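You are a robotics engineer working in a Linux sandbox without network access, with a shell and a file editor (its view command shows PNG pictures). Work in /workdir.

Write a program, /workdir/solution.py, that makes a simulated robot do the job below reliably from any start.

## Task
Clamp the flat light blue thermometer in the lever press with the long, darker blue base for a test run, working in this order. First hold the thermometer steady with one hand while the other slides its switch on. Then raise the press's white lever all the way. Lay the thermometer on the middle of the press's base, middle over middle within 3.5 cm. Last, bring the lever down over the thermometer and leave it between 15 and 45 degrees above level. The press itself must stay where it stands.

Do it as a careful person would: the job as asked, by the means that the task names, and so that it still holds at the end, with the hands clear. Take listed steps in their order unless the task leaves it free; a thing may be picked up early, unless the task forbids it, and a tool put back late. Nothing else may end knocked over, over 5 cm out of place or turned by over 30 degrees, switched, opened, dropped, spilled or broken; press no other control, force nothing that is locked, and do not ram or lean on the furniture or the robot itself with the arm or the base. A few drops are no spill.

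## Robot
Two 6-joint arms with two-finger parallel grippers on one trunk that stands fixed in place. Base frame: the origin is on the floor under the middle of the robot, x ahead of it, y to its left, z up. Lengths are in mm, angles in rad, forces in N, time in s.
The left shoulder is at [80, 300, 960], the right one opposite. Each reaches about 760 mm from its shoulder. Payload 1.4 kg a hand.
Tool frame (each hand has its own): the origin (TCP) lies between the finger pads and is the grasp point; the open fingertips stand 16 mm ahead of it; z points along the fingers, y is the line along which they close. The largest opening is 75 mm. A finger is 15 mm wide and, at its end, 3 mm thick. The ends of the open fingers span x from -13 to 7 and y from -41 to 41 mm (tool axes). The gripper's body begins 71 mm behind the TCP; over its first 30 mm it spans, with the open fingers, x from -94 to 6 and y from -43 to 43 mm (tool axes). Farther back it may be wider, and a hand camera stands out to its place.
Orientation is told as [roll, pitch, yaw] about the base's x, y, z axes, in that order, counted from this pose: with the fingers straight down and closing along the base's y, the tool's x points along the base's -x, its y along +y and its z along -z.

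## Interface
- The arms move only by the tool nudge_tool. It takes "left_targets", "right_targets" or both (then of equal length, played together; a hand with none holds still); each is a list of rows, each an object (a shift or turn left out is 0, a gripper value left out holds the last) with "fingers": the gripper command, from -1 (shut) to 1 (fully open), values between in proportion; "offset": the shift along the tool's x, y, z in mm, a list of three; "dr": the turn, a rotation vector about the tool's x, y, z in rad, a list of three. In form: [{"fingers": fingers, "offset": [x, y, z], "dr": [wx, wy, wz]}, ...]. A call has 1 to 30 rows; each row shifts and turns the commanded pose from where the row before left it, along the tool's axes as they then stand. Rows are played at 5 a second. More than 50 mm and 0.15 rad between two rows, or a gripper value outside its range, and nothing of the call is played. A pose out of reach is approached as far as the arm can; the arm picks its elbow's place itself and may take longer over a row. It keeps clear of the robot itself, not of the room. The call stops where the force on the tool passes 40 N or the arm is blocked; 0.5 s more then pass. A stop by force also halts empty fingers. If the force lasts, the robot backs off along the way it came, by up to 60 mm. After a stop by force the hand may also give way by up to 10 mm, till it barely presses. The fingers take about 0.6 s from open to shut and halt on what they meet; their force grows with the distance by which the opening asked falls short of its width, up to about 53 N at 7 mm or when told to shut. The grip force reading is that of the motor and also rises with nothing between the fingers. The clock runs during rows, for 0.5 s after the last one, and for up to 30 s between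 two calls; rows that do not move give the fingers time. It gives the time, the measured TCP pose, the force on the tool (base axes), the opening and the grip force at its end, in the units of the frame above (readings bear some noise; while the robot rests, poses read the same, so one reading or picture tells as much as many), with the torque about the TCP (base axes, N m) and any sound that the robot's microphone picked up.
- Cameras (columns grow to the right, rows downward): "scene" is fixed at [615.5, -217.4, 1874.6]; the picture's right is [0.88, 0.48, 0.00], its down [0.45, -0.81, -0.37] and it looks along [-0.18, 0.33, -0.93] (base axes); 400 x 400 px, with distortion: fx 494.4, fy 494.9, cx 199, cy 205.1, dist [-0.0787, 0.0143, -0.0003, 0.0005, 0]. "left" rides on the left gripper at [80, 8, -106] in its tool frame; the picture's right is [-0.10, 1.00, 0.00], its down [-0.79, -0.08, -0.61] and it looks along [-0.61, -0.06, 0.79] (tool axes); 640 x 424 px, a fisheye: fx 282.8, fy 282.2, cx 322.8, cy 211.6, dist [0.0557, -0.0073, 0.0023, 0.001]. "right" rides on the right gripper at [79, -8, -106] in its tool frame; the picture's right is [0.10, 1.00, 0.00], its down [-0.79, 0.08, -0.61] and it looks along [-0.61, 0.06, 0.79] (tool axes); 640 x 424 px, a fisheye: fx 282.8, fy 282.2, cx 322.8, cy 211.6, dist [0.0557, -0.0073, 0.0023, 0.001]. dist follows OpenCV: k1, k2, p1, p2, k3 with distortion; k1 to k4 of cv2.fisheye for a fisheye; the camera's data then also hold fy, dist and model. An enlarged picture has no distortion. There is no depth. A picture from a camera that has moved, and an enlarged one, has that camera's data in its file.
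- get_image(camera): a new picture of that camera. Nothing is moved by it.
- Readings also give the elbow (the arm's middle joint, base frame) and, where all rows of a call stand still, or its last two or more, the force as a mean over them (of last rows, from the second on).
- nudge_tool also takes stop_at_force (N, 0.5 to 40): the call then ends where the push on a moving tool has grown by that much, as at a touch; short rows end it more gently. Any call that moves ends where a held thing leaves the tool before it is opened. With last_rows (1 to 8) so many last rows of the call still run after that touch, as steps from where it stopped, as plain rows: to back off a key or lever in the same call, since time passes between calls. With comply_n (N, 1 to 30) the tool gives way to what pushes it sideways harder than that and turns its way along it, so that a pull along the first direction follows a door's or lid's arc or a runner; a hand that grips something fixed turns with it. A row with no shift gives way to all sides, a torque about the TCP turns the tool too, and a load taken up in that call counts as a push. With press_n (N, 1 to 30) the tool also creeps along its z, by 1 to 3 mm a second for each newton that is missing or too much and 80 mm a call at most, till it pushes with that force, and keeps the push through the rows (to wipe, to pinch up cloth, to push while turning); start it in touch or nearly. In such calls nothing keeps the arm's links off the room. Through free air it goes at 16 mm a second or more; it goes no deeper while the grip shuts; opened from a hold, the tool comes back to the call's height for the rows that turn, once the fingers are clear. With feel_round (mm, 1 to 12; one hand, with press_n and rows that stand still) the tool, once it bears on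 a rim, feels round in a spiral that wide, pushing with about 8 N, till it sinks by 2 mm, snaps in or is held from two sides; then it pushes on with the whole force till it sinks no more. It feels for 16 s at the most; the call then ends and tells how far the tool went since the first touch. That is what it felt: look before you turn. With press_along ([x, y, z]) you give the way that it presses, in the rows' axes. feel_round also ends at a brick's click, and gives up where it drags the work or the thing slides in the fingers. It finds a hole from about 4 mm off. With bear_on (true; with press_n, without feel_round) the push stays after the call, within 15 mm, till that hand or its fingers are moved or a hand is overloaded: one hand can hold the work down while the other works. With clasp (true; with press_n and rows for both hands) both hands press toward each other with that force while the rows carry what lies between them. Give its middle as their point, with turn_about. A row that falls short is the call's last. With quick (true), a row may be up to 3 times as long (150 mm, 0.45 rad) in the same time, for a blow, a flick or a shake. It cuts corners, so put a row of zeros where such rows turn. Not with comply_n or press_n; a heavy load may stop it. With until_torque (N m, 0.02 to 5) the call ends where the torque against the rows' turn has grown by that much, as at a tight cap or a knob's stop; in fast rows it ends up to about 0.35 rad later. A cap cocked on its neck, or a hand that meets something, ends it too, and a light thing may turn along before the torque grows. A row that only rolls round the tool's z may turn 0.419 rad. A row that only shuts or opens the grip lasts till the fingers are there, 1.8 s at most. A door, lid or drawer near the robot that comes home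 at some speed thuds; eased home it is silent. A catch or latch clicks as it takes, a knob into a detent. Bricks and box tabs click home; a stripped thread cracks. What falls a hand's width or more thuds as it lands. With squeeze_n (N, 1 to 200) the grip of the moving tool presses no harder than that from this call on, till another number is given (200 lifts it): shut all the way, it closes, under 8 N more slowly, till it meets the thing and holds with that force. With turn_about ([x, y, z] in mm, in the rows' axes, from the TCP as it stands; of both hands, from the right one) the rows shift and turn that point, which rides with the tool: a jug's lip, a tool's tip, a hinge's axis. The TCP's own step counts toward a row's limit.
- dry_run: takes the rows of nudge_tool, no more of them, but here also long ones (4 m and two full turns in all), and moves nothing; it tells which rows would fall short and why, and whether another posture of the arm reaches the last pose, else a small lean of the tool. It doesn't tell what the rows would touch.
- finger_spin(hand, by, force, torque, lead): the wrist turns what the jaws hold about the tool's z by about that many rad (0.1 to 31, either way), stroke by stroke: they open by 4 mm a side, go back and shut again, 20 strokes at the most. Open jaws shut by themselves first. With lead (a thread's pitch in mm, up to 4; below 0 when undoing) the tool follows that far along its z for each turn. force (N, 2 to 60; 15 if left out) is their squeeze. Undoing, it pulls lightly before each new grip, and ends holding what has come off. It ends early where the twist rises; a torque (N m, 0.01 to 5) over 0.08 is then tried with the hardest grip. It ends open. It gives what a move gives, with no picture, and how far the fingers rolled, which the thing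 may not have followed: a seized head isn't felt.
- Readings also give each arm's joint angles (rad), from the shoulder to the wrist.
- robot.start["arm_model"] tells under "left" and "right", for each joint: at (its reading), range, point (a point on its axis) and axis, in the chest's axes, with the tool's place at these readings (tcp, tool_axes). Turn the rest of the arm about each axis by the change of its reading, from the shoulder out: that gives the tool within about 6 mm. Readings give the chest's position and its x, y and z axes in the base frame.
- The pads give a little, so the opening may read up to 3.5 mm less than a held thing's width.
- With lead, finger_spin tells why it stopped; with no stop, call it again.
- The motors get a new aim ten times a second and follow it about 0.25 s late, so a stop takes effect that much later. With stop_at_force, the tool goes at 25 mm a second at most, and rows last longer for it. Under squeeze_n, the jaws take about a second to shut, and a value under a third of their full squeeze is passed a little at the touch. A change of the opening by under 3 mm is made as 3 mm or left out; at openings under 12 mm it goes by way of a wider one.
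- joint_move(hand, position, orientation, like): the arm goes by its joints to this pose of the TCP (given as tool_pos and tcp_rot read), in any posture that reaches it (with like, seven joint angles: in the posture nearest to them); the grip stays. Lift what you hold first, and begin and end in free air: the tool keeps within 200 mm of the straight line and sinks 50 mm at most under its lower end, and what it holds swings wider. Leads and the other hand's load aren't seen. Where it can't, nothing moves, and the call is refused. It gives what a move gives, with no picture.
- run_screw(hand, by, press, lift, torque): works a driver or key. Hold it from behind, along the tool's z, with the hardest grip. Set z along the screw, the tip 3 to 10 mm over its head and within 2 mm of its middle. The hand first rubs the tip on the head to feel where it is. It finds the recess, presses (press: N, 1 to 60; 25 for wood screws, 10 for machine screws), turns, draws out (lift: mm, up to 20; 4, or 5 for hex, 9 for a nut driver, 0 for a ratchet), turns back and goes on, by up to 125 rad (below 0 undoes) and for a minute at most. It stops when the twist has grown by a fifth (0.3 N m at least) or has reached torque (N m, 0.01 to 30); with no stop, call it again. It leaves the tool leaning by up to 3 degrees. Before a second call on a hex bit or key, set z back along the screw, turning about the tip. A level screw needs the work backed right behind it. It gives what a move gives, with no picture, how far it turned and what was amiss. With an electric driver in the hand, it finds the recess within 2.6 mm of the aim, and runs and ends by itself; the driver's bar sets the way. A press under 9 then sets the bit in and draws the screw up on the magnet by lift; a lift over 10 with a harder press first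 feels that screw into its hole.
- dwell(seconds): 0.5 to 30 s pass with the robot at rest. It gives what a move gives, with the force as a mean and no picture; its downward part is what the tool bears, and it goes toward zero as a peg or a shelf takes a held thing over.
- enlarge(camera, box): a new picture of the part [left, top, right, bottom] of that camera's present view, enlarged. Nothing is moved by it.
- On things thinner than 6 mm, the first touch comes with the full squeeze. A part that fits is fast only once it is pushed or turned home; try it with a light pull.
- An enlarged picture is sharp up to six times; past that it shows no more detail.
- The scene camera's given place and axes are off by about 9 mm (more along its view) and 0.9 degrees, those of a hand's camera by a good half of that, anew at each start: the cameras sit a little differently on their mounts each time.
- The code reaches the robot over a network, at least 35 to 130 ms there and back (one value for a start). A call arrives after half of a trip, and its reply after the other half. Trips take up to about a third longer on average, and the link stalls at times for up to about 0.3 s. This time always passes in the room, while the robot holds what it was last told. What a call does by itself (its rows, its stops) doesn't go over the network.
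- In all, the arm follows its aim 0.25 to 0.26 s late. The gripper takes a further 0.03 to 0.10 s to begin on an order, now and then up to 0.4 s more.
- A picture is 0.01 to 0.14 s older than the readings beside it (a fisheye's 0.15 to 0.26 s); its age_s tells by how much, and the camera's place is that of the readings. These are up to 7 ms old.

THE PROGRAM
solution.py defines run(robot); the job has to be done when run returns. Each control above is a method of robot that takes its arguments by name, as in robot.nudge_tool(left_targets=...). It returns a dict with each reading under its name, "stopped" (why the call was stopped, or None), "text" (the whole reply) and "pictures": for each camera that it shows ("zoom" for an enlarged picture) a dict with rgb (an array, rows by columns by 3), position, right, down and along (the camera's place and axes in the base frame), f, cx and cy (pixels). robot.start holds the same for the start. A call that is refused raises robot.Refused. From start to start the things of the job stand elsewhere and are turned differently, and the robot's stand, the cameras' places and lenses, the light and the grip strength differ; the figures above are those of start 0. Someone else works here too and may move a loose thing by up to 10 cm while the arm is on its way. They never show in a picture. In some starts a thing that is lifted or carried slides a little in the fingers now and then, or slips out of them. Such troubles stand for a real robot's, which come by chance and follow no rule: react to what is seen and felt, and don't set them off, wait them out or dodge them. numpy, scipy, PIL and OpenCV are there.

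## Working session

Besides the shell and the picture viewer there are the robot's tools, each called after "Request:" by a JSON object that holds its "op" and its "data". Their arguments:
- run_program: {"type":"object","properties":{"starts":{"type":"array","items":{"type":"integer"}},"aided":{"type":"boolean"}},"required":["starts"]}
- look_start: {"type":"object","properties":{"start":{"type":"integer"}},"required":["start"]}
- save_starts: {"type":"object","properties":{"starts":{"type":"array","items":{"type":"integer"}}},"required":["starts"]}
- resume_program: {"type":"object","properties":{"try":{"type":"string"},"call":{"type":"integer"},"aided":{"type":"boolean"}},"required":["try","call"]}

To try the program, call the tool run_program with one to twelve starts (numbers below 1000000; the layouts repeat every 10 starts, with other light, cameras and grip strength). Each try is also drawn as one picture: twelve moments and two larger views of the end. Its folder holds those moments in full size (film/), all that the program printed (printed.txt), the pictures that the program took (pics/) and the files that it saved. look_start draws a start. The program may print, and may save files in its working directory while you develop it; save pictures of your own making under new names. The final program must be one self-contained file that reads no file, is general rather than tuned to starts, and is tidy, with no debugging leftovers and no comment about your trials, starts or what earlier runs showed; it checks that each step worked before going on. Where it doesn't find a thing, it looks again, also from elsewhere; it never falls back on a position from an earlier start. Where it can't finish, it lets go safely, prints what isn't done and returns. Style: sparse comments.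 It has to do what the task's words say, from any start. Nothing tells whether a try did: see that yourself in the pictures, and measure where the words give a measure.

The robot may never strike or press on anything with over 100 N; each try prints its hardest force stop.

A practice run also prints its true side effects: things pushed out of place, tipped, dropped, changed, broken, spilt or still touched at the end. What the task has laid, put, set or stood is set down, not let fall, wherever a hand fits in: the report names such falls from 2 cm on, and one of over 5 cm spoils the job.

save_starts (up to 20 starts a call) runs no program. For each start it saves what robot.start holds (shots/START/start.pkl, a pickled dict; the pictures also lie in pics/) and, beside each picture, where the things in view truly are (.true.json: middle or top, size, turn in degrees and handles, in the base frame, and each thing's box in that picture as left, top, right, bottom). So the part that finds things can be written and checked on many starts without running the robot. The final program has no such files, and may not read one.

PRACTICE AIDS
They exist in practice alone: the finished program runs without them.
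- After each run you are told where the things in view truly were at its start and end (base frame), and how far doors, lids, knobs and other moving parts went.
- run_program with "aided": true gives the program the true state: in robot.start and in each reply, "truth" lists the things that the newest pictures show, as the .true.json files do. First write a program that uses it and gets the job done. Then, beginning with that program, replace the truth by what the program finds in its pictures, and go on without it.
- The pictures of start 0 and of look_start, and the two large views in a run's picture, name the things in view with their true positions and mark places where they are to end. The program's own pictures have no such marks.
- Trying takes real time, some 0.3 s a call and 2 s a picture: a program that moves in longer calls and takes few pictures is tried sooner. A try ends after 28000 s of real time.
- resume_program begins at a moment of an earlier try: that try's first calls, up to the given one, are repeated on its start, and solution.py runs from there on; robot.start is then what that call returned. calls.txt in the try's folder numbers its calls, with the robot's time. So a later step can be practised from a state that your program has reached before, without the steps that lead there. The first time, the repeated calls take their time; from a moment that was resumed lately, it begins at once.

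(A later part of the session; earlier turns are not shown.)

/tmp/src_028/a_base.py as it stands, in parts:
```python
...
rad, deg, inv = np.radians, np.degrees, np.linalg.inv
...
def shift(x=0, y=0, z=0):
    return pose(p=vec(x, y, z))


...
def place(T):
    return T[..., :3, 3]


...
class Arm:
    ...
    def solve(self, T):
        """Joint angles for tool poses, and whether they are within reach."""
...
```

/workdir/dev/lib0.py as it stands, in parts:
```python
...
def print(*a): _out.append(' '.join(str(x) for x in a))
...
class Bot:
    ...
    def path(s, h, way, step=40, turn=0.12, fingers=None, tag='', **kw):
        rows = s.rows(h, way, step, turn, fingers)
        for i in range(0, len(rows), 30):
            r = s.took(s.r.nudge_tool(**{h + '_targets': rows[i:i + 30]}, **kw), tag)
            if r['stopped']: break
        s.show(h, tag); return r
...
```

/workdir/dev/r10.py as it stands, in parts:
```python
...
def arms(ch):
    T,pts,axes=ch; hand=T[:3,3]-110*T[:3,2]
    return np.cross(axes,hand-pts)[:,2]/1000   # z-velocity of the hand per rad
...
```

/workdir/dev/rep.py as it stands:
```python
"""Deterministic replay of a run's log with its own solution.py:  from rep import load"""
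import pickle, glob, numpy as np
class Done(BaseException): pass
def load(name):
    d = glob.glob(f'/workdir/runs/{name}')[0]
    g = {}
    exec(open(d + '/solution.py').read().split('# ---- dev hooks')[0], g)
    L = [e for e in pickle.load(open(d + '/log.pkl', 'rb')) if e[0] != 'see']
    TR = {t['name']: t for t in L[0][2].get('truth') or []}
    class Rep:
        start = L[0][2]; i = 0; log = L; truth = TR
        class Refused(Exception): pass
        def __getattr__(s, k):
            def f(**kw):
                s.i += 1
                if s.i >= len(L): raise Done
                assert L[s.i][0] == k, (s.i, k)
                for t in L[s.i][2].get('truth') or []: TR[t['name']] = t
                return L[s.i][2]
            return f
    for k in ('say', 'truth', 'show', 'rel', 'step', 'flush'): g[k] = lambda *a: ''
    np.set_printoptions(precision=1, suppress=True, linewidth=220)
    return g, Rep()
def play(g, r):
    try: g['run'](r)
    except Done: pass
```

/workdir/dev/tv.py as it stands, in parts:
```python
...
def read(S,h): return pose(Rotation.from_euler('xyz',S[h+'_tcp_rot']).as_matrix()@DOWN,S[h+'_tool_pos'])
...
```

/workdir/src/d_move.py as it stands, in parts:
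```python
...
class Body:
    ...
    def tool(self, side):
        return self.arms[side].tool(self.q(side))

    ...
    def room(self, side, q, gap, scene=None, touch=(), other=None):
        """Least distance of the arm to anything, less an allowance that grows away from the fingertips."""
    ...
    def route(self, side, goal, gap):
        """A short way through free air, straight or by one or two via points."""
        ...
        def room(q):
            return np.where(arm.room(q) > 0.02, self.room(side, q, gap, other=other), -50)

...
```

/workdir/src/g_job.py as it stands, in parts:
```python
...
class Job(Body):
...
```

Request:
{"op": "run_program", "data": {"starts": [231,232,233,234,238,240,245,246,247,249], "aided": true}}

```text
start 231: the program ran to its end; ended at 540 s after 358 calls; force stops 0; side effects: none; picture: runs/029_start231/film.png
truly, at the start (base frame, mm): bath thermometer middle [540.0, -86.0, 891.0], turned -90.0 degrees; bath thermometer switch middle [505.0, -80.0, 907.0], slid to 0.0 (shut 0.0, open 13.0); pill crusher lever middle [574.0, 188.0, 926.0], turned to -0.0 degrees (shut 0.0, open 80.0); pill crusher middle [572.0, 193.0, 910.0], turned -64.0 degrees; brush cup middle [548.0, -480.0, 928.0], turned 0.0 degrees; powder brush middle [520.0, -600.0, 888.0], turned 0.0 degrees; press-on nail holder middle [678.0, 330.0, 894.0], turned -90.0 degrees; powder brush middle [520.0, -635.0, 888.0], turned 0.0 degrees; comb middle [683.0, -400.0, 883.0], turned -90.0 degrees; heated hair brush switch middle [698.0, -221.0, 916.0], slid to -0.0 (shut 0.0, open 13.0); heat mat middle [698.0, -130.0, 881.0], turned -90.0 degrees; press-on nail holder middle [733.0, 330.0, 894.0], turned -90.0 degrees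; nail lamp start button middle [693.0, 465.0, 968.0], slid to -0.0 (shut 0.0, open 3.0); left vanity bench cupboard door middle [437.0, 430.0, 495.0], turned to 0.0 degrees (shut 0.0, open 94.0); heated hair brush middle [698.0, -130.0, 901.0], turned -90.0 degrees
truly, at the end (base frame, mm): bath thermometer middle [567.0, 206.0, 905.0], turned -83.0 degrees; bath thermometer switch middle [533.0, 194.0, 921.0], slid to 13.0 (shut 0.0, open 13.0); pill crusher lever middle [579.0, 177.0, 969.0], turned to 32.7 degrees (shut 0.0, open 80.0); pill crusher middle [572.0, 192.0, 910.0], turned -66.0 degrees; brush cup middle [548.0, -480.0, 928.0], turned 0.0 degrees; powder brush middle [520.0, -600.0, 888.0], turned 0.0 degrees; press-on nail holder middle [678.0, 330.0, 894.0], turned -90.0 degrees; heated hair brush switch middle [698.0, -221.0, 916.0], slid to -0.0 (shut 0.0, open 13.0); powder brush middle [520.0, -635.0, 888.0], turned 0.0 degrees; nail lamp start button middle [693.0, 465.0, 968.0], slid to -0.0 (shut 0.0, open 3.0); comb middle [683.0, -400.0, 883.0], turned -90.0 degrees; press-on nail holder middle [733.0, 330.0, 894.0], turned -90.0 degrees
truly, parts that move: bath thermometer switch slides from 0 (shut) to 13 (open) mm: 0 at the start, 0 to 13 on the way, 13 at the end; pill crusher lever turns from 0 (shut) to 80 (open) degrees: -0 at the start, -0 to 80 on the way, 32.7 at the end; heated hair brush switch slides from 0 (shut) to 13 (open) mm: -0 at the start, -0 to -0 on the way, -0 at the end; nail lamp start button slides from 0 (shut) to 3 (open) mm: -0 at the start, -0 to -0 on the way, -0 at the end; left vanity bench cupboard door turns from 0 (shut) to 94 (open) degrees: 0 at the start, 0 to 0 on the way, 0 at the end; powder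 compact lid turns from 0 (shut) to 125 (open) degrees: -0 at the start, -0 to -0 on the way, -0 at the end; make-up mirror switch slides from 0 (shut) to 13 (open) mm: 0 at the start, 0 to 0 on the way, 0 at the end; brush washer start button slides from 0 (shut) to 3 (open) mm: -0 at the start, -0 to -0 on the way, -0 at the end

start 232: the program ran to its end; ended at 453 s after 275 calls; force stops 0; side effects: none; picture: runs/029_start232/film.png
truly, at the start (base frame, mm): bath thermometer middle [473.0, -78.0, 891.0], turned -90.0 degrees; bath thermometer switch middle [438.0, -72.0, 907.0], slid to 0.0 (shut 0.0, open 13.0); pill crusher lever middle [485.0, 167.0, 926.0], turned to -0.0 degrees (shut 0.0, open 80.0); pill crusher middle [489.0, 163.0, 910.0], turned 134.0 degrees; brush cup middle [498.0, -480.0, 928.0], turned 0.0 degrees; press-on nail holder middle [628.0, 330.0, 894.0], turned -90.0 degrees; powder brush middle [470.0, -600.0, 888.0], turned 0.0 degrees; comb middle [633.0, -400.0, 883.0], turned -90.0 degrees; heated hair brush switch middle [648.0, -221.0, 916.0], slid to -0.0 (shut 0.0, open 13.0); powder brush middle [470.0, -635.0, 888.0], turned 0.0 degrees; press-on nail holder middle [683.0, 330.0, 894.0], turned -90.0 degrees; heat mat middle [648.0, -130.0, 881.0], turned -90.0 degrees; nail lamp start button middle [643.0, 465.0, 968.0], slid to -0.0 (shut 0.0, open 3.0); heated hair brush middle [648.0, -130.0, 901.0], turned -90.0 degrees; left vanity bench cupboard door middle [387.0, 430.0, 495.0], turned to 0.0 degrees (shut 0.0, open 94.0); nail lamp middle [673.0, 510.0, 922.0], turned -90.0 degrees
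truly, at the end (base frame, mm): bath thermometer middle [497.0, 156.0, 905.0], turned 125.0 degrees; bath thermometer switch middle [522.0, 182.0, 921.0], slid to 13.0 (shut 0.0, open 13.0); pill crusher lever middle [440.0, 212.0, 1007.0], turned to 79.9 degrees (shut 0.0, open 80.0); pill crusher middle [487.0, 165.0, 910.0], turned 135.0 degrees; press-on nail holder middle [628.0, 330.0, 894.0], turned -90.0 degrees; press-on nail holder middle [683.0, 330.0, 894.0], turned -90.0 degrees; powder compact lid middle [753.0, 80.0, 895.0], turned to -0.0 degrees (shut 0.0, open 125.0); powder compact middle [753.0, 80.0, 885.0], turned -82.0 degrees; brush cup middle [498.0, -480.0, 928.0], turned 0.0 degrees; heated hair brush middle [648.0, -130.0, 901.0], turned -90.0 degrees; heat mat middle [648.0, -130.0, 881.0], turned -90.0 degrees; powder brush middle [470.0, -600.0, 888.0], turned 0.0 degrees; brush washer start button middle [813.0, -25.0, 903.0], slid to -0.0 (shut 0.0, open 3.0); heated hair brush switch middle [648.0, -221.0, 916.0], slid to -0.0 (shut 0.0, open 13.0); comb middle [633.0, -400.0, 883.0], turned -90.0 degrees; make-up mirror middle [878.0, 230.0, 988.0], turned -90.0 degrees
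truly, parts that move: bath thermometer switch slides from 0 (shut) to 13 (open) mm: 0 at the start, 0 to 13 on the way, 13 at the end; pill crusher lever turns from 0 (shut) to 80 (open) degrees: -0 at the start, -0 to 80 on the way, 79.9 at the end; heated hair brush switch slides from 0 (shut) to 13 (open) mm: -0 at the start, -0 to -0 on the way, -0 at the end; nail lamp start button slides from 0 (shut) to 3 (open) mm: -0 at the start, -0 to -0 on the way, -0 at the end; left vanity bench cupboard door turns from 0 (shut) to 94 (open) degrees: 0 at the start, 0 to 0 on the way, 0 at the end; powder compact lid turns from 0 (shut) to 125 (open) degrees: -0 at the start, -0 to -0 on the way, -0 at the end; brush washer start button slides from 0 (shut) to 3 (open) mm: -0 at the start, -0 to -0 on the way, -0 at the end; felt bit turns from 0 (shut) to 360 (open) degrees: -0 at the start, -0 to -0 on the way, -0 at the end
Not done: laying the thermometer on the base, lowering the lever (no free way for the left hand).

start 233: the program ran to its end; ended at 443 s after 280 calls; force stops 0; side effects: none; picture: runs/029_start233/film.png
truly, at the start (base frame, mm): bath thermometer middle [559.0, -109.0, 891.0], turned -90.0 degrees; bath thermometer switch middle [524.0, -103.0, 907.0], slid to 0.0 (shut 0.0, open 13.0); pill crusher lever middle [560.0, 37.0, 926.0], turned to -0.0 degrees (shut 0.0, open 80.0); pill crusher middle [555.0, 36.0, 910.0], turned 13.0 degrees; press-on nail holder middle [728.0, 230.0, 894.0], turned -90.0 degrees; brush cup middle [598.0, -580.0, 928.0], turned 0.0 degrees; heated hair brush switch middle [748.0, -321.0, 916.0], slid to -0.0 (shut 0.0, open 13.0); heat mat middle [748.0, -230.0, 881.0],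 turned -90.0 degrees; nail lamp start button middle [743.0, 365.0, 968.0], slid to -0.0 (shut 0.0, open 3.0); heated hair brush middle [748.0, -230.0, 901.0], turned -90.0 degrees; press-on nail holder middle [783.0, 230.0, 894.0], turned -90.0 degrees; comb middle [733.0, -500.0, 883.0], turned -90.0 degrees; left vanity bench cupboard door middle [487.0, 330.0, 495.0], turned to 0.0 degrees (shut 0.0, open 94.0); nail lamp middle [773.0, 410.0, 922.0], turned -90.0 degrees; powder brush middle [570.0, -700.0, 888.0], turned 0.0 degrees; right vanity bench cupboard door middle [487.0, -130.0, 495.0], turned to 0.0 degrees (shut 0.0, open 94.0)
truly, at the end (base frame, mm): bath thermometer middle [535.0, 32.0, 905.0], turned 163.0 degrees; bath thermometer switch middle [539.0, 67.0, 921.0], slid to 13.0 (shut 0.0, open 13.0); pill crusher lever middle [571.0, 39.0, 968.0], turned to 31.5 degrees (shut 0.0, open 80.0); pill crusher middle [557.0, 36.0, 910.0], turned 12.0 degrees; nail lamp start button middle [743.0, 365.0, 968.0], slid to -0.0 (shut 0.0, open 3.0); press-on nail holder middle [728.0, 230.0, 894.0], turned -90.0 degrees; brush cup middle [598.0, -580.0, 928.0], turned 0.0 degrees; heated hair brush switch middle [748.0, -321.0, 916.0], slid to -0.0 (shut 0.0, open 13.0); heated hair brush middle [748.0, -230.0, 901.0], turned -90.0 degrees; heat mat middle [748.0, -230.0, 881.0], turned -90.0 degrees; press-on nail holder middle [783.0, 230.0, 894.0], turned -90.0 degrees; nail lamp middle [773.0, 410.0, 922.0], turned -90.0 degrees; comb middle [733.0, -500.0, 883.0], turned -90.0 degrees; nail polish cap middle [746.0, 565.0, 936.0], turned -63.0 degrees
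truly, parts that move: bath thermometer switch slides from 0 (shut) to 13 (open) mm: 0 at the start, 0 to 13 on the way, 13 at the end; pill crusher lever turns from 0 (shut) to 80 (open) degrees: -0 at the start, -0 to 80 on the way, 31.5 at the end; heated hair brush switch slides from 0 (shut) to 13 (open) mm: -0 at the start, -0 to -0 on the way, -0 at the end; nail lamp start button slides from 0 (shut) to 3 (open) mm: -0 at the start, -0 to -0 on the way, -0 at the end; left vanity bench cupboard door turns from 0 (shut) to 94 (open) degrees: 0 at the start, 0 to 0 on the way, 0 at the end; right vanity bench cupboard door turns from 0 (shut) to 94 (open) degrees: 0 at the start, 0 to 0 on the way, 0 at the end; powder compact lid turns from 0 (shut) to 125 (open) degrees: -0 at the start, -0 to -0 on the way, -0 at the end; make-up mirror switch slides from 0 (shut) to 13 (open) mm: 0 at the start, 0 to 0 on the way, 0 at the end

start 234: the program ran to its end; ended at 634 s after 358 calls; force stops 0; side effects: none; picture: runs/029_start234/film.png
truly, at the start (base frame, mm): bath thermometer middle [505.0, -115.0, 891.0], turned -90.0 degrees; bath thermometer switch middle [470.0, -109.0, 907.0], slid to 0.0 (shut 0.0, open 13.0); pill crusher lever middle [490.0, 35.0, 926.0], turned to -0.0 degrees (shut 0.0, open 80.0); pill crusher middle [488.0, 40.0, 910.0], turned -72.0 degrees; brush cup middle [498.0, -480.0, 928.0], turned 0.0 degrees; press-on nail holder middle [628.0, 330.0, 894.0], turned -90.0 degrees; powder brush middle [470.0, -600.0, 888.0], turned 0.0 degrees; comb middle [633.0, -400.0, 883.0], turned -90.0 degrees; heated hair brush switch middle [648.0, -221.0, 916.0], slid to -0.0 (shut 0.0, open 13.0); powder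 brush middle [470.0, -635.0, 888.0], turned 0.0 degrees; press-on nail holder middle [683.0, 330.0, 894.0], turned -90.0 degrees; heat mat middle [648.0, -130.0, 881.0], turned -90.0 degrees; nail lamp start button middle [643.0, 465.0, 968.0], slid to -0.0 (shut 0.0, open 3.0); heated hair brush middle [648.0, -130.0, 901.0], turned -90.0 degrees; left vanity bench cupboard door middle [387.0, 430.0, 495.0], turned to 0.0 degrees (shut 0.0, open 94.0); nail lamp middle [673.0, 510.0, 922.0], turned -90.0 degrees
truly, at the end (base frame, mm): bath thermometer middle [487.0, 55.0, 905.0], turned 100.0 degrees; bath thermometer switch middle [520.0, 68.0, 921.0], slid to 13.0 (shut 0.0, open 13.0); pill crusher lever middle [493.0, 23.0, 968.0], turned to 31.6 degrees (shut 0.0, open 80.0); pill crusher middle [489.0, 37.0, 910.0], turned -73.0 degrees; brush cup middle [498.0, -480.0, 928.0], turned 0.0 degrees; press-on nail holder middle [628.0, 330.0, 894.0], turned -90.0 degrees; powder brush middle [470.0, -600.0, 888.0], turned 0.0 degrees; heated hair brush switch middle [648.0, -221.0, 916.0], slid to -0.0 (shut 0.0, open 13.0); nail lamp start button middle [643.0, 465.0, 968.0], slid to -0.0 (shut 0.0, open 3.0); comb middle [633.0, -400.0, 883.0], turned -90.0 degrees; powder brush middle [470.0, -635.0, 888.0], turned 0.0 degrees; press-on nail holder middle [683.0, 330.0, 894.0], turned -90.0 degrees; heat mat middle [648.0, -130.0, 881.0], turned -90.0 degrees; heated hair brush middle [648.0, -130.0, 901.0], turned -90.0 degrees; nail lamp middle [673.0, 510.0, 922.0], turned -90.0 degrees
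truly, parts that move: bath thermometer switch slides from 0 (shut) to 13 (open) mm: 0 at the start, 0 to 13 on the way, 13 at the end; pill crusher lever turns from 0 (shut) to 80 (open) degrees: -0 at the start, -0 to 80 on the way, 31.6 at the end; heated hair brush switch slides from 0 (shut) to 13 (open) mm: -0 at the start, -0 to -0 on the way, -0 at the end; nail lamp start button slides from 0 (shut) to 3 (open) mm: -0 at the start, -0 to -0 on the way, -0 at the end; left vanity bench cupboard door turns from 0 (shut) to 94 (open) degrees: 0 at the start, 0 to 0 on the way, 0 at the end; powder compact lid turns from 0 (shut) to 125 (open) degrees: -0 at the start, -0 to -0 on the way, -0 at the end; brush washer start button slides from 0 (shut) to 3 (open) mm: -0 at the start, -0 to -0 on the way, -0 at the end; felt bit turns from 0 (shut) to 360 (open) degrees: -0 at the start, -0 to -0 on the way, -0 at the end

start 238: the program ran to its end; ended at 432 s after 276 calls; force stops 0; side effects: none; picture: runs/029_start238/film.png
truly, at the start (base frame, mm): bath thermometer middle [628.0, -113.0, 891.0], turned -90.0 degrees; bath thermometer switch middle [593.0, -107.0, 907.0], slid to 0.0 (shut 0.0, open 13.0); pill crusher lever middle [614.0, 81.0, 926.0], turned to -0.0 degrees (shut 0.0, open 80.0); pill crusher middle [609.0, 78.0, 910.0], turned 35.0 degrees; brush cup middle [598.0, -530.0, 928.0], turned 0.0 degrees; press-on nail holder middle [728.0, 280.0, 894.0], turned -90.0 degrees; heated hair brush switch middle [748.0, -271.0, 916.0], slid to -0.0 (shut 0.0, open 13.0); comb middle [733.0, -450.0, 883.0], turned -90.0 degrees; heat mat middle [748.0, -180.0, 881.0], turned -90.0 degrees; nail lamp start button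 middle [743.0, 415.0, 968.0], slid to -0.0 (shut 0.0, open 3.0); powder brush middle [570.0, -650.0, 888.0], turned 0.0 degrees; heated hair brush middle [748.0, -180.0, 901.0], turned -90.0 degrees; press-on nail holder middle [783.0, 280.0, 894.0], turned -90.0 degrees; left vanity bench cupboard door middle [487.0, 380.0, 495.0], turned to 0.0 degrees (shut 0.0, open 94.0); powder brush middle [570.0, -685.0, 888.0], turned 0.0 degrees; nail lamp middle [773.0, 460.0, 922.0], turned -90.0 degrees
truly, at the end (base frame, mm): bath thermometer middle [594.0, 66.0, 905.0], turned -116.0 degrees; bath thermometer switch middle [559.0, 75.0, 921.0], slid to 13.0 (shut 0.0, open 13.0); pill crusher lever middle [627.0, 86.0, 971.0], turned to 34.2 degrees (shut 0.0, open 80.0); pill crusher middle [613.0, 77.0, 910.0], turned 34.0 degrees; brush cup middle [598.0, -530.0, 928.0], turned 0.0 degrees; press-on nail holder middle [728.0, 280.0, 894.0], turned -90.0 degrees; nail lamp start button middle [743.0, 415.0, 968.0], slid to -0.0 (shut 0.0, open 3.0); heated hair brush switch middle [748.0, -271.0, 916.0], slid to -0.0 (shut 0.0, open 13.0); comb middle [733.0, -450.0, 883.0], turned -90.0 degrees; heat mat middle [748.0, -180.0, 881.0], turned -90.0 degrees; heated hair brush middle [748.0, -180.0, 901.0], turned -90.0 degrees; press-on nail holder middle [783.0, 280.0, 894.0], turned -90.0 degrees; powder brush middle [570.0, -650.0, 888.0], turned 0.0 degrees; nail lamp middle [773.0, 460.0, 922.0], turned -90.0 degrees; powder brush middle [570.0, -685.0, 888.0], turned 0.0 degrees
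truly, parts that move: bath thermometer switch slides from 0 (shut) to 13 (open) mm: 0 at the start, 0 to 13 on the way, 13 at the end; pill crusher lever turns from 0 (shut) to 80 (open) degrees: -0 at the start, -0 to 80 on the way, 34.2 at the end; heated hair brush switch slides from 0 (shut) to 13 (open) mm: -0 at the start, -0 to -0 on the way, -0 at the end; nail lamp start button slides from 0 (shut) to 3 (open) mm: -0 at the start, -0 to -0 on the way, -0 at the end; left vanity bench cupboard door turns from 0 (shut) to 94 (open) degrees: 0 at the start, 0 to 0 on the way, 0 at the end; powder compact lid turns from 0 (shut) to 125 (open) degrees: -0 at the start, -0 to -0 on the way, -0 at the end; make-up mirror switch slides from 0 (shut) to 13 (open) mm: 0 at the start, 0 to 0 on the way, 0 at the end; felt bit turns from 0 (shut) to 360 (open) degrees: -0 at the start, -0 to -0 on the way, -0 at the end

start 240: the program ran to its end; ended at 561 s after 352 calls; force stops 0; side effects: none; picture: runs/029_start240/film.png
truly, at the start (base frame, mm): bath thermometer middle [591.0, -47.0, 891.0], turned -90.0 degrees; bath thermometer switch middle [556.0, -41.0, 907.0], slid to 0.0 (shut 0.0, open 13.0); pill crusher lever middle [577.0, 121.0, 926.0], turned to -0.0 degrees (shut 0.0, open 80.0); pill crusher middle [572.0, 123.0, 910.0], turned -22.0 degrees; brush cup middle [548.0, -530.0, 928.0], turned 0.0 degrees; press-on nail holder middle [678.0, 280.0, 894.0], turned -90.0 degrees; heated hair brush switch middle [698.0, -271.0, 916.0], slid to -0.0 (shut 0.0, open 13.0); powder brush middle [520.0, -650.0, 888.0], turned 0.0 degrees; comb middle [683.0, -450.0, 883.0], turned -90.0 degrees; heat mat middle [698.0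, -180.0, 881.0], turned -90.0 degrees; nail lamp start button middle [693.0, 415.0, 968.0], slid to -0.0 (shut 0.0, open 3.0); heated hair brush middle [698.0, -180.0, 901.0], turned -90.0 degrees; left vanity bench cupboard door middle [437.0, 380.0, 495.0], turned to 0.0 degrees (shut 0.0, open 94.0); press-on nail holder middle [733.0, 280.0, 894.0], turned -90.0 degrees; powder brush middle [520.0, -685.0, 888.0], turned 0.0 degrees
truly, at the end (base frame, mm): bath thermometer middle [554.0, 135.0, 905.0], turned 136.0 degrees; bath thermometer switch middle [573.0, 165.0, 921.0], slid to 13.0 (shut 0.0, open 13.0); pill crusher lever middle [581.0, 119.0, 967.0], turned to 30.7 degrees (shut 0.0, open 80.0); pill crusher middle [567.0, 125.0, 910.0], turned -23.0 degrees; brush cup middle [548.0, -530.0, 928.0], turned 0.0 degrees; press-on nail holder middle [678.0, 280.0, 894.0], turned -90.0 degrees; nail lamp start button middle [693.0, 415.0, 968.0], slid to -0.0 (shut 0.0, open 3.0); heated hair brush switch middle [698.0, -271.0, 916.0], slid to -0.0 (shut 0.0, open 13.0); powder brush middle [520.0, -650.0, 888.0], turned 0.0 degrees
truly, parts that move: bath thermometer switch slides from 0 (shut) to 13 (open) mm: 0 at the start, 0 to 13 on the way, 13 at the end; pill crusher lever turns from 0 (shut) to 80 (open) degrees: -0 at the start, -0 to 80 on the way, 30.7 at the end; heated hair brush switch slides from 0 (shut) to 13 (open) mm: -0 at the start, -0 to -0 on the way, -0 at the end; nail lamp start button slides from 0 (shut) to 3 (open) mm: -0 at the start, -0 to -0 on the way, -0 at the end; left vanity bench cupboard door turns from 0 (shut) to 94 (open) degrees: 0 at the start, 0 to 0 on the way, 0 at the end; powder compact lid turns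 from 0 (shut) to 125 (open) degrees: -0 at the start, -0 to -0 on the way, -0 at the end; make-up mirror switch slides from 0 (shut) to 13 (open) mm: 0 at the start, 0 to 0 on the way, 0 at the end; make-up mirror head turns from 0 (shut) to 30 (open) degrees: 0 at the start, 0 to 0 on the way, 0 at the end

start 245: the program ran to its end; ended at 508 s after 337 calls; force stops 0; side effects: none; picture: runs/029_start245/film.png
truly, at the start (base frame, mm): bath thermometer middle [545.0, -128.0, 891.0], turned -90.0 degrees; bath thermometer switch middle [510.0, -122.0, 907.0], slid to 0.0 (shut 0.0, open 13.0); pill crusher lever middle [541.0, 144.0, 926.0], turned to -0.0 degrees (shut 0.0, open 80.0); pill crusher middle [542.0, 139.0, 910.0], turned 104.0 degrees; brush cup middle [498.0, -480.0, 928.0], turned 0.0 degrees; press-on nail holder middle [628.0, 330.0, 894.0], turned -90.0 degrees; powder brush middle [470.0, -600.0, 888.0], turned 0.0 degrees; comb middle [633.0, -400.0, 883.0], turned -90.0 degrees; heated hair brush switch middle [648.0, -221.0, 916.0], slid to -0.0 (shut 0.0, open 13.0); powder brush middle [470.0, -635.0, 888.0], turned 0.0 degrees; press-on nail holder middle [683.0, 330.0, 894.0], turned -90.0 degrees; heat mat middle [648.0, -130.0, 881.0], turned -90.0 degrees; nail lamp start button middle [643.0, 465.0, 968.0], slid to -0.0 (shut 0.0, open 3.0); heated hair brush middle [648.0, -130.0, 901.0], turned -90.0 degrees; left vanity bench cupboard door middle [387.0, 430.0, 495.0], turned to 0.0 degrees (shut 0.0, open 94.0); nail lamp middle [673.0, 510.0, 922.0], turned -90.0 degrees
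truly, at the end (base frame, mm): bath thermometer middle [550.0, 131.0, 905.0], turned -67.0 degrees; bath thermometer switch middle [521.0, 110.0, 921.0], slid to 13.0 (shut 0.0, open 13.0); pill crusher lever middle [542.0, 156.0, 965.0], turned to 29.4 degrees (shut 0.0, open 80.0); pill crusher middle [545.0, 143.0, 910.0], turned 103.0 degrees; brush cup middle [498.0, -480.0, 928.0], turned 0.0 degrees; heated hair brush switch middle [648.0, -221.0, 916.0], slid to -0.0 (shut 0.0, open 13.0); press-on nail holder middle [628.0, 330.0, 894.0], turned -90.0 degrees; powder brush middle [470.0, -600.0, 888.0], turned 0.0 degrees; comb middle [633.0, -400.0, 883.0], turned -90.0 degrees; nail lamp start button middle [643.0, 465.0, 968.0], slid to -0.0 (shut 0.0, open 3.0); powder brush middle [470.0, -635.0, 888.0], turned 0.0 degrees; heat mat middle [648.0, -130.0, 881.0], turned -90.0 degrees; heated hair brush middle [648.0, -130.0, 901.0], turned -90.0 degrees; press-on nail holder middle [683.0, 330.0, 894.0], turned -90.0 degrees
truly, parts that move: bath thermometer switch slides from 0 (shut) to 13 (open) mm: 0 at the start, 0 to 13 on the way, 13 at the end; pill crusher lever turns from 0 (shut) to 80 (open) degrees: -0 at the start, -0 to 80 on the way, 29.4 at the end; heated hair brush switch slides from 0 (shut) to 13 (open) mm: -0 at the start, -0 to -0 on the way, -0 at the end; nail lamp start button slides from 0 (shut) to 3 (open) mm: -0 at the start, -0 to -0 on the way, -0 at the end; left vanity bench cupboard door turns from 0 (shut) to 94 (open) degrees: 0 at the start, 0 to 0 on the way, 0 at the end; powder compact lid turns from 0 (shut) to 125 (open) degrees: -0 at the start, -0 to -0 on the way, -0 at the end; make-up mirror switch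 slides from 0 (shut) to 13 (open) mm: 0 at the start, 0 to 0 on the way, 0 at the end; brush washer start button slides from 0 (shut) to 3 (open) mm: -0 at the start, -0 to -0 on the way, -0 at the end

start 246: the program ran to its end; ended at 390 s after 227 calls; force stops 0; side effects: none; picture: runs/029_start246/film.png
truly, at the start (base frame, mm): bath thermometer middle [535.0, -257.0, 891.0], turned -90.0 degrees; bath thermometer switch middle [500.0, -251.0, 907.0], slid to 0.0 (shut 0.0, open 13.0); pill crusher lever middle [546.0, 5.0, 926.0], turned to -0.0 degrees (shut 0.0, open 80.0); pill crusher middle [541.0, 2.0, 910.0], turned 29.0 degrees; brush cup middle [548.0, -580.0, 928.0], turned 0.0 degrees; press-on nail holder middle [678.0, 230.0, 894.0], turned -90.0 degrees; heated hair brush switch middle [698.0, -321.0, 916.0], slid to -0.0 (shut 0.0, open 13.0); heat mat middle [698.0, -230.0, 881.0], turned -90.0 degrees; nail lamp start button middle [693.0, 365.0, 968.0], slid to -0.0 (shut 0.0, open 3.0); heated hair brush middle [698.0, -230.0, 901.0], turned -90.0 degrees; left vanity bench cupboard door middle [437.0, 330.0, 495.0], turned to 0.0 degrees (shut 0.0, open 94.0); comb middle [683.0, -500.0, 883.0], turned -90.0 degrees; press-on nail holder middle [733.0, 230.0, 894.0], turned -90.0 degrees; powder brush middle [520.0, -700.0, 888.0], turned 0.0 degrees; nail lamp middle [723.0, 410.0, 922.0], turned -90.0 degrees; right vanity bench cupboard door middle [437.0, -130.0, 495.0], turned to 0.0 degrees (shut 0.0, open 94.0)
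truly, at the end (base frame, mm): bath thermometer middle [523.0, -10.0, 905.0], turned 177.0 degrees; bath thermometer switch middle [518.0, 25.0, 921.0], slid to 13.0 (shut 0.0, open 13.0); pill crusher lever middle [556.0, 8.0, 968.0], turned to 31.9 degrees (shut 0.0, open 80.0); pill crusher middle [542.0, 1.0, 910.0], turned 28.0 degrees; brush cup middle [548.0, -580.0, 928.0], turned 0.0 degrees; nail lamp start button middle [693.0, 365.0, 968.0], slid to -0.0 (shut 0.0, open 3.0); press-on nail holder middle [678.0, 230.0, 894.0], turned -90.0 degrees; heated hair brush middle [698.0, -230.0, 901.0], turned -90.0 degrees; heat mat middle [698.0, -230.0, 881.0], turned -90.0 degrees; press-on nail holder middle [733.0, 230.0, 894.0], turned -90.0 degrees; nail lamp middle [723.0, 410.0, 922.0], turned -90.0 degrees; comb middle [683.0, -500.0, 883.0], turned -90.0 degrees
truly, parts that move: bath thermometer switch slides from 0 (shut) to 13 (open) mm: 0 at the start, 0 to 13 on the way, 13 at the end; pill crusher lever turns from 0 (shut) to 80 (open) degrees: -0 at the start, -0 to 79.5 on the way, 31.9 at the end; heated hair brush switch slides from 0 (shut) to 13 (open) mm: -0 at the start, -0 to -0 on the way, -0 at the end; nail lamp start button slides from 0 (shut) to 3 (open) mm: -0 at the start, -0 to -0 on the way, -0 at the end; left vanity bench cupboard door turns from 0 (shut) to 94 (open) degrees: 0 at the start, 0 to 0 on the way, 0 at the end; right vanity bench cupboard door turns from 0 (shut) to 94 (open) degrees: 0 at the start, 0 to 0 on the way, 0 at the end; powder compact lid turns from 0 (shut) to 125 (open) degrees: -0 at the start, -0 to -0 on the way, -0 at the end; brush washer start button slides from 0 (shut) to 3 (open)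 mm: -0 at the start, -0 to -0 on the way, -0 at the end

start 247: the program ran to its end; ended at 465 s after 271 calls; force stops 0; side effects: none; picture: runs/029_start247/film.png
truly, at the start (base frame, mm): bath thermometer middle [545.0, -65.0, 891.0], turned -90.0 degrees; bath thermometer switch middle [510.0, -59.0, 907.0], slid to 0.0 (shut 0.0, open 13.0); pill crusher lever middle [519.0, 58.0, 926.0], turned to -0.0 degrees (shut 0.0, open 80.0); pill crusher middle [514.0, 56.0, 910.0], turned 22.0 degrees; brush cup middle [548.0, -530.0, 928.0], turned 0.0 degrees; press-on nail holder middle [678.0, 280.0, 894.0], turned -90.0 degrees; heated hair brush switch middle [698.0, -271.0, 916.0], slid to -0.0 (shut 0.0, open 13.0); powder brush middle [520.0, -650.0, 888.0], turned 0.0 degrees; comb middle [683.0, -450.0, 883.0], turned -90.0 degrees; heat mat middle [698.0, -180.0, 881.0], turned -90.0 degrees; nail lamp start button middle [693.0, 415.0, 968.0], slid to -0.0 (shut 0.0, open 3.0); heated hair brush middle [698.0, -180.0, 901.0], turned -90.0 degrees; left vanity bench cupboard door middle [437.0, 380.0, 495.0], turned to 0.0 degrees (shut 0.0, open 94.0); press-on nail holder middle [733.0, 280.0, 894.0], turned -90.0 degrees; powder brush middle [520.0, -685.0, 888.0], turned 0.0 degrees
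truly, at the end (base frame, mm): bath thermometer middle [497.0, 56.0, 905.0], turned 172.0 degrees; bath thermometer switch middle [495.0, 91.0, 921.0], slid to 13.0 (shut 0.0, open 13.0); pill crusher lever middle [529.0, 63.0, 968.0], turned to 31.9 degrees (shut 0.0, open 80.0); pill crusher middle [515.0, 58.0, 910.0], turned 21.0 degrees; brush cup middle [548.0, -530.0, 928.0], turned 0.0 degrees; heated hair brush switch middle [698.0, -271.0, 916.0], slid to -0.0 (shut 0.0, open 13.0); press-on nail holder middle [678.0, 280.0, 894.0], turned -90.0 degrees; nail lamp start button middle [693.0, 415.0, 968.0], slid to -0.0 (shut 0.0, open 3.0); heat mat middle [698.0, -180.0, 881.0], turned -90.0 degrees; heated hair brush middle [698.0, -180.0, 901.0], turned -90.0 degrees; comb middle [683.0, -450.0, 883.0], turned -90.0 degrees; powder brush middle [520.0, -650.0, 888.0], turned 0.0 degrees; press-on nail holder middle [733.0, 280.0, 894.0], turned -90.0 degrees
truly, parts that move: bath thermometer switch slides from 0 (shut) to 13 (open) mm: 0 at the start, 0 to 13 on the way, 13 at the end; pill crusher lever turns from 0 (shut) to 80 (open) degrees: -0 at the start, -0 to 80 on the way, 31.9 at the end; heated hair brush switch slides from 0 (shut) to 13 (open) mm: -0 at the start, -0 to -0 on the way, -0 at the end; nail lamp start button slides from 0 (shut) to 3 (open) mm: -0 at the start, -0 to -0 on the way, -0 at the end; left vanity bench cupboard door turns from 0 (shut) to 94 (open) degrees: 0 at the start, 0 to 0 on the way, 0 at the end; powder compact lid turns from 0 (shut) to 125 (open) degrees: -0 at the start, -0 to -0 on the way, -0 at the end; make-up mirror switch slides from 0 (shut) to 13 (open) mm: 0 at the start, 0 to 0 on the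 way, 0 at the end; felt bit turns from 0 (shut) to 360 (open) degrees: -0 at the start, -0 to -0 on the way, -0 at the end

start 249: the program ran to its end; ended at 469 s after 263 calls; force stops 0; side effects: none; picture: runs/029_start249/film.png
truly, at the start (base frame, mm): bath thermometer middle [445.0, -59.0, 891.0], turned -90.0 degrees; bath thermometer switch middle [410.0, -53.0, 907.0], slid to 0.0 (shut 0.0, open 13.0); pill crusher lever middle [483.0, 103.0, 926.0], turned to -0.0 degrees (shut 0.0, open 80.0); pill crusher middle [480.0, 98.0, 910.0], turned 57.0 degrees; press-on nail holder middle [628.0, 230.0, 894.0], turned -90.0 degrees; brush cup middle [498.0, -580.0, 928.0], turned 0.0 degrees; heated hair brush switch middle [648.0, -321.0, 916.0], slid to -0.0 (shut 0.0, open 13.0); heat mat middle [648.0, -230.0, 881.0], turned -90.0 degrees; nail lamp start button middle [643.0, 365.0, 968.0], slid to -0.0 (shut 0.0, open 3.0); heated hair brush middle [648.0, -230.0, 901.0], turned -90.0 degrees; comb middle [633.0, -500.0, 883.0], turned -90.0 degrees; press-on nail holder middle [683.0, 230.0, 894.0], turned -90.0 degrees; nail lamp middle [673.0, 410.0, 922.0], turned -90.0 degrees; left vanity bench cupboard door middle [387.0, 330.0, 495.0], turned to 0.0 degrees (shut 0.0, open 94.0); powder brush middle [470.0, -700.0, 888.0], turned 0.0 degrees; nail polish bottle middle [646.0, 565.0, 905.0], turned -63.0 degrees
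truly, at the end (base frame, mm): bath thermometer middle [472.0, 84.0, 909.0], turned 87.0 degrees; bath thermometer switch middle [507.0, 86.0, 926.0], slid to 12.9 (shut 0.0, open 13.0); pill crusher lever middle [491.0, 116.0, 974.0], turned to 36.7 degrees (shut 0.0, open 80.0); pill crusher middle [481.0, 100.0, 910.0], turned 55.0 degrees; nail lamp start button middle [643.0, 365.0, 968.0], slid to -0.0 (shut 0.0, open 3.0); press-on nail holder middle [628.0, 230.0, 894.0], turned -90.0 degrees; brush cup middle [498.0, -580.0, 928.0], turned 0.0 degrees; heated hair brush middle [648.0, -230.0, 901.0], turned -90.0 degrees; heat mat middle [648.0, -230.0, 881.0], turned -90.0 degrees; press-on nail holder middle [683.0, 230.0, 894.0], turned -90.0 degrees; nail lamp middle [673.0, 410.0, 922.0], turned -90.0 degrees; comb middle [633.0, -500.0, 883.0], turned -90.0 degrees; nail polish cap middle [646.0, 565.0, 936.0], turned -63.0 degrees; nail polish bottle middle [646.0, 565.0, 905.0], turned -63.0 degrees; felt bit middle [748.0, -260.0, 893.0], turned to -0.0 degrees (shut 0.0, open 360.0); powder brush middle [470.0, -700.0, 888.0], turned 0.0 degrees
truly, parts that move: bath thermometer switch slides from 0 (shut) to 13 (open) mm: 0 at the start, 0 to 13 on the way, 12.9 at the end; pill crusher lever turns from 0 (shut) to 80 (open) degrees: -0 at the start, -0 to 80 on the way, 36.7 at the end; heated hair brush switch slides from 0 (shut) to 13 (open) mm: -0 at the start, -0 to -0 on the way, -0 at the end; nail lamp start button slides from 0 (shut) to 3 (open) mm: -0 at the start, -0 to -0 on the way, -0 at the end; left vanity bench cupboard door turns from 0 (shut) to 94 (open) degrees: 0 at the start, 0 to 0 on the way, 0 at the end; powder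 compact lid turns from 0 (shut) to 125 (open) degrees: -0 at the start, -0 to -0 on the way, -0 at the end; make-up mirror switch slides from 0 (shut) to 13 (open) mm: 0 at the start, 0 to 0 on the way, 0 at the end; brush washer start button slides from 0 (shut) to 3 (open) mm: -0 at the start, -0 to -0 on the way, -0 at the end
```

```bash
cd /workdir && awk '/^LEG/{n=NR} {l[NR]=$0} END{for(i=n;i<=NR;i++)print l[i]}' runs/029_start232/out.txt | uniq | cut -c1-170 | head -24; for s in 231 233 234 238 240 245 246 247 249; do echo "$s: $(grep -E '^FAILED|!!|sound' runs/029_start$s/out.txt | cut -d'|' -f1 | cut -c1-90 | tr '\n' ';')"; done
```

```text
LEG left (-24,0,18 p15 r0+) [488.1 164.3 894.2] -144.0
  see 251 left therm True (0.94, 119) moved [-3.4  1.4  2.8] [-0.1  0.  -0.8] at [401.3  -3.2 880.1] 99.1 j79.8
  see 251 left therm True (0.93, 119) moved [-3.2  1.4  4.1] [ 0.1  0.7 -0.8] at [401.8   1.3 879.7] 99.8 j79.8
  see 253 left therm True (0.91, 107) moved [ 1.6  4.1 -3.5] [ 0.2 -0.6  0.2] at [398.5   0.9 880.3] 100.0 j79.8
  see 253 left therm True (0.91, 110) moved [ 1.8  4.1 -2.9] [ 0.6 -0.2  0.1] at [401.6   1.6 879.5] 99.8 j79.8
  see 261 left therm True (0.9, 115) moved [ 1.8  0.3 -1.2] [-0.2 -0.3  0.4] at [400.8   3.1 880.3] 100.2 j79.8
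  see 261 left therm True (0.88, 110) moved [ 2.1  0.3 -0.4] [ 0.  -0.1  0.3] at [401.6   2.  879.7] 99.8 j79.8
  straddle left [-1.2  0.2  0.8] 
  grasp 43.7 |T th 408 -5 891 y10 t0 sw13.0 pr 485 166 910 y135 t0 L80.0
  see 265 left therm True (0.92, 97) moved [ 2.6  0.8 -0.3] [-0.8  0.3  1.1] at [488.1 163.9 909.9] -143.1 j79.8
  see 265 left therm True (0.91, 94) moved [ 2.6  0.7 -0.3] [-1.1  0.4  1.2] at [488.1 164.  909.9] -143.1 j79.8
  hover 43.7 (-27,-1,18 p15 r0+) |T th 494 149 922 y126 t0 sw13.0 pr 485 166 910 y135 t0 L80.0
  see 266 scene press True (0.98, 46) moved [0. 0. 0.] [ 0.  0. -0.] at [477.9 174.8 880.4] 135.9 j79.8
  see 266 scene press True (0.98, 46) moved [ 0.  0. -0.] [ 0.  0. -0.] at [477.9 174.8 880.4] 135.9 j79.8
  see 267 left press True (0.93, 113) moved [ 3.3 -6.5 -0.9] [-1.1 -0.4  0.3] at [477.1 175.8 880.5] 135.9 j80.7
  see 275 left therm True (0.94, 112) moved [-0.5  1.8 -1.1] [-0.4  0.  -0.7] at [489.2 164.4 893.5] -144.7 j80.7
  see 275 left therm True (0.93, 113) moved [-0.6  1.7 -1.1] [-0.4  0.  -0.6] at [489.2 164.4 893.4] -144.7 j80.7
  down [-0.6  1.8 -1. ] |T th 497 156 905 y125 t0 sw13.0 pr 487 165 910 y135 t0 L79.9
FAILED no free way for the left hand |T th 497 156 905 y125 t0 sw13.0 pr 487 165 910 y135 t0 L79.9
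FINAL |T th 497 156 905 y125 t0 sw13.0 pr 487 165 910 y135 t0 L79.9
real 1083.38 cpu 120.55
231:   !! 212 ['right hand out of reach, approached as far as the arm can: row 3 (row 3: joint ;FAILED the thermometer no longer lies as planned ;
233: 
234: 
238: FAILED the thermometer no longer lies as planned ;
240: 
245: 
246: 
247: 
249:   !! 254 ['left hand out of reach, approached as far as the arm can: row 5 (row 5: joint 4;
```

```bash
cd /workdir && ls runs/029_start232/film | tail -4; cat dev/vo.py | head -40
```

```text
08_249s.png
09_324s.png
10_379s.png
11_453s.png
"""outline overlay at see calls:  vo.py RUN call,call  (replays the run); saves /tmp/vo_RUN.pkl"""
import sys,pickle,os
sys.path.insert(0,'/workdir/dev')
from rep import *
import cv2, copy
n=sys.argv[1]; want=range(9999) if sys.argv[2]=='all' else list(map(int,sys.argv[2].split(',')))
g,r=load(n); W=g['World']; see=W.see; S={}
hide=g['View'].hide
def hd(s,*a): s.hid=getattr(s,'hid',[])+[a]; hide(s,*a)
g['View'].hide=hd
def done():
    with open(f'/tmp/vo_{n}.pkl','wb') as f: pickle.dump((S,r.start),f)
    os._exit(0)
def spy(s,view,kind,*a):
    x0,P0=s.x.copy(),s.P.copy(); ok=see(s,view,kind,*a)
    if r.i in want:
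        pic=list(r.log[r.i][2]['pictures'].values())[0]
        S[r.i]=dict(x0=x0,P0=P0,x1=s.x.copy(),kind=kind,a=a,ok=ok,side=view.side,q=view.q,hid=view.hid,pic=pic,switch=s.switch,truth=copy.deepcopy(r.truth))
        if r.i==max(want): done()
    return ok
W.see=spy; play(g,r); done()
```

```bash
cd /workdir && cat dev/rep.py; cat > dev/r20.py <<'E'
import sys,os,pickle; sys.path.insert(0,'/workdir/dev')
from rep import *
n=sys.argv[1]; g,r=load(n); B=g['Body']; route=B.route
def spy(s,side,goal,gap):
    try: return route(s,side,goal,gap)
    except g['Failed']:
        w=s.world
        pickle.dump(dict(start=r.start,x=w.x,P=w.P,switch=w.switch,state={k:v for k,v in s.state.items() if k!='pictures'},aim=s.aim,rest=s.rest,front=s.front,back=s.back,bare=s.bare,side=side,goal=goal,gap=gap),open('/tmp/route.pkl','wb'))
        print('saved at',r.i); os._exit(0)
B.route=spy; play(g,r)
E
OMP_NUM_THREADS=1 timeout 550 python dev/r20.py 029_start232 | tail -2
```

```text
"""Deterministic replay of a run's log with its own solution.py:  from rep import load"""
import pickle, glob, numpy as np
class Done(BaseException): pass
def load(name):
    d = glob.glob(f'/workdir/runs/{name}')[0]
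    g = {}
    exec(open(d + '/solution.py').read().split('# ---- dev hooks')[0], g)
    L = [e for e in pickle.load(open(d + '/log.pkl', 'rb')) if e[0] != 'see']
    TR = {t['name']: t for t in L[0][2].get('truth') or []}
    class Rep:
        start = L[0][2]; i = 0; log = L; truth = TR
        class Refused(Exception): pass
        def __getattr__(s, k):
            def f(**kw):
                s.i += 1
                if s.i >= len(L): raise Done
                assert L[s.i][0] == k, (s.i, k)
                for t in L[s.i][2].get('truth') or []: TR[t['name']] = t
                return L[s.i][2]
            return f
    for k in ('say', 'truth', 'show', 'rel', 'step', 'flush'): g[k] = lambda *a: ''
    np.set_printoptions(precision=1, suppress=True, linewidth=220)
    return g, Rep()
def play(g, r):
    try: g['run'](r)
    except Done: pass
```

View /workdir/runs/029_start232/film/11_453s.png

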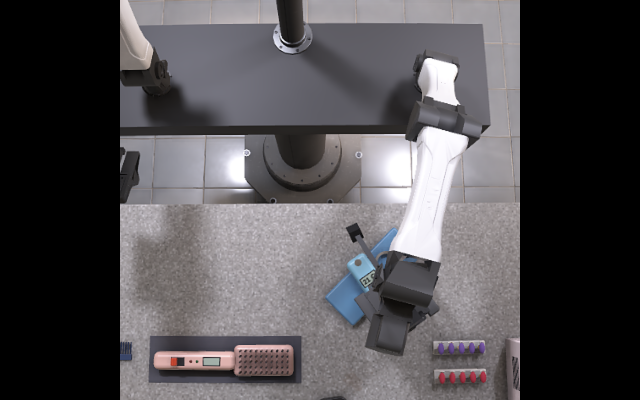

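```bash
cd /workdir && cat > dev/r21.py <<'E'
import sys,pickle,glob,time,numpy as np
g={}
exec(''.join(open(f).read() for f in sorted(glob.glob('/workdir/src/[a-g]_*.py'))),g); globals().update(g)
for k in ('say','truth','show','rel','step','flush'): g[k]=lambda *a:''
np.set_printoptions(precision=1,suppress=True,linewidth=200)
D=pickle.load(open('/tmp/route.pkl','rb'))
class R: start=D['start']
b=Job(R()); b.world.x=D['x']; b.world.P=D['P']; b.world.switch=D['switch']; b.state.update(D['state']); b.aim=D['aim']; b.rest=D['rest']; b.front,b.back,b.bare=D['front'],D['back'],D['bare']
side,goal,gap=D['side'],D['goal'],D['gap']; arm=b.arms[side]
if __name__=='__main__':
    q=b.q(side); print(deg(q),deg(goal),gap,b.back,place(b.tool(side)),place(arm.tool(goal)),b.tool(side)[:3,2])
    for d in [(0,0,0),(0,0,20),(0,0,50),(0,0,100),(0,0,150),(20,-20,20),(30,-30,60),(40,-40,100),(50,-50,150)]:
        qq,ok=arm.solve(shift(*d)@b.tool(side)); print(d,ok,deg(qq),b.room(side,qq,gap).round(1),b.room(side,qq,gap,{}).round(1))
    n=0
    for i in range(10):
        t=time.time()
        try: w=b.route(side,goal,gap); n+=1; print(len(w),round(time.time()-t,1),end='; ')
        except Failed: print('no',round(time.time()-t,1),end='; ')
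E
OMP_NUM_THREADS=1 python dev/r21.py
```

```text
[-15.   42.6  39.3  87.7 -12.  -48.5] [ -0.1 -15.2  92.2  78.   -0.1  -0.1] 59.8 598.3773672342134 [508.8 182.3 945.8] [ 318.2  299.5 1035.4] [ 0.2  0.2 -1. ]
(0, 0, 0) True [-15.   42.6  39.3  87.7 -12.  -48.5] 9.3 27.9
(0, 0, 20) True [-15.   44.   32.2  93.4 -12.  -48.5] 17.3 44.4
(0, 0, 50) False [-15.   49.5  15.  105.1 -12.  -48.5] 17.4 67.3
(0, 0, 100) False [-15.   52.4   0.  117.1 -12.  -48.5] -5.4 102.2
(0, 0, 150) False [-15.   48.4   0.  121.1 -12.  -48.5] -17.5 129.7
(20, -20, 20) False [-16.7  61.1   0.  108.8 -12.3 -50.2] 21.6 41.2
(30, -30, 60) False [-17.4  58.1   0.  111.9 -12.4 -51. ] 33.0 59.8
(40, -40, 100) False [-18.2  55.4   0.  114.8 -12.6 -51.7] 19.8 80.0
(50, -50, 150) False [-18.9  52.3   0.  118.1 -12.7 -52.4] 3.7 102.7
no 0.1; no 0.1; no 0.1; no 0.1; no 0.1; no 0.1; no 0.1; no 0.1; no 0.1; no 0.1; 
```

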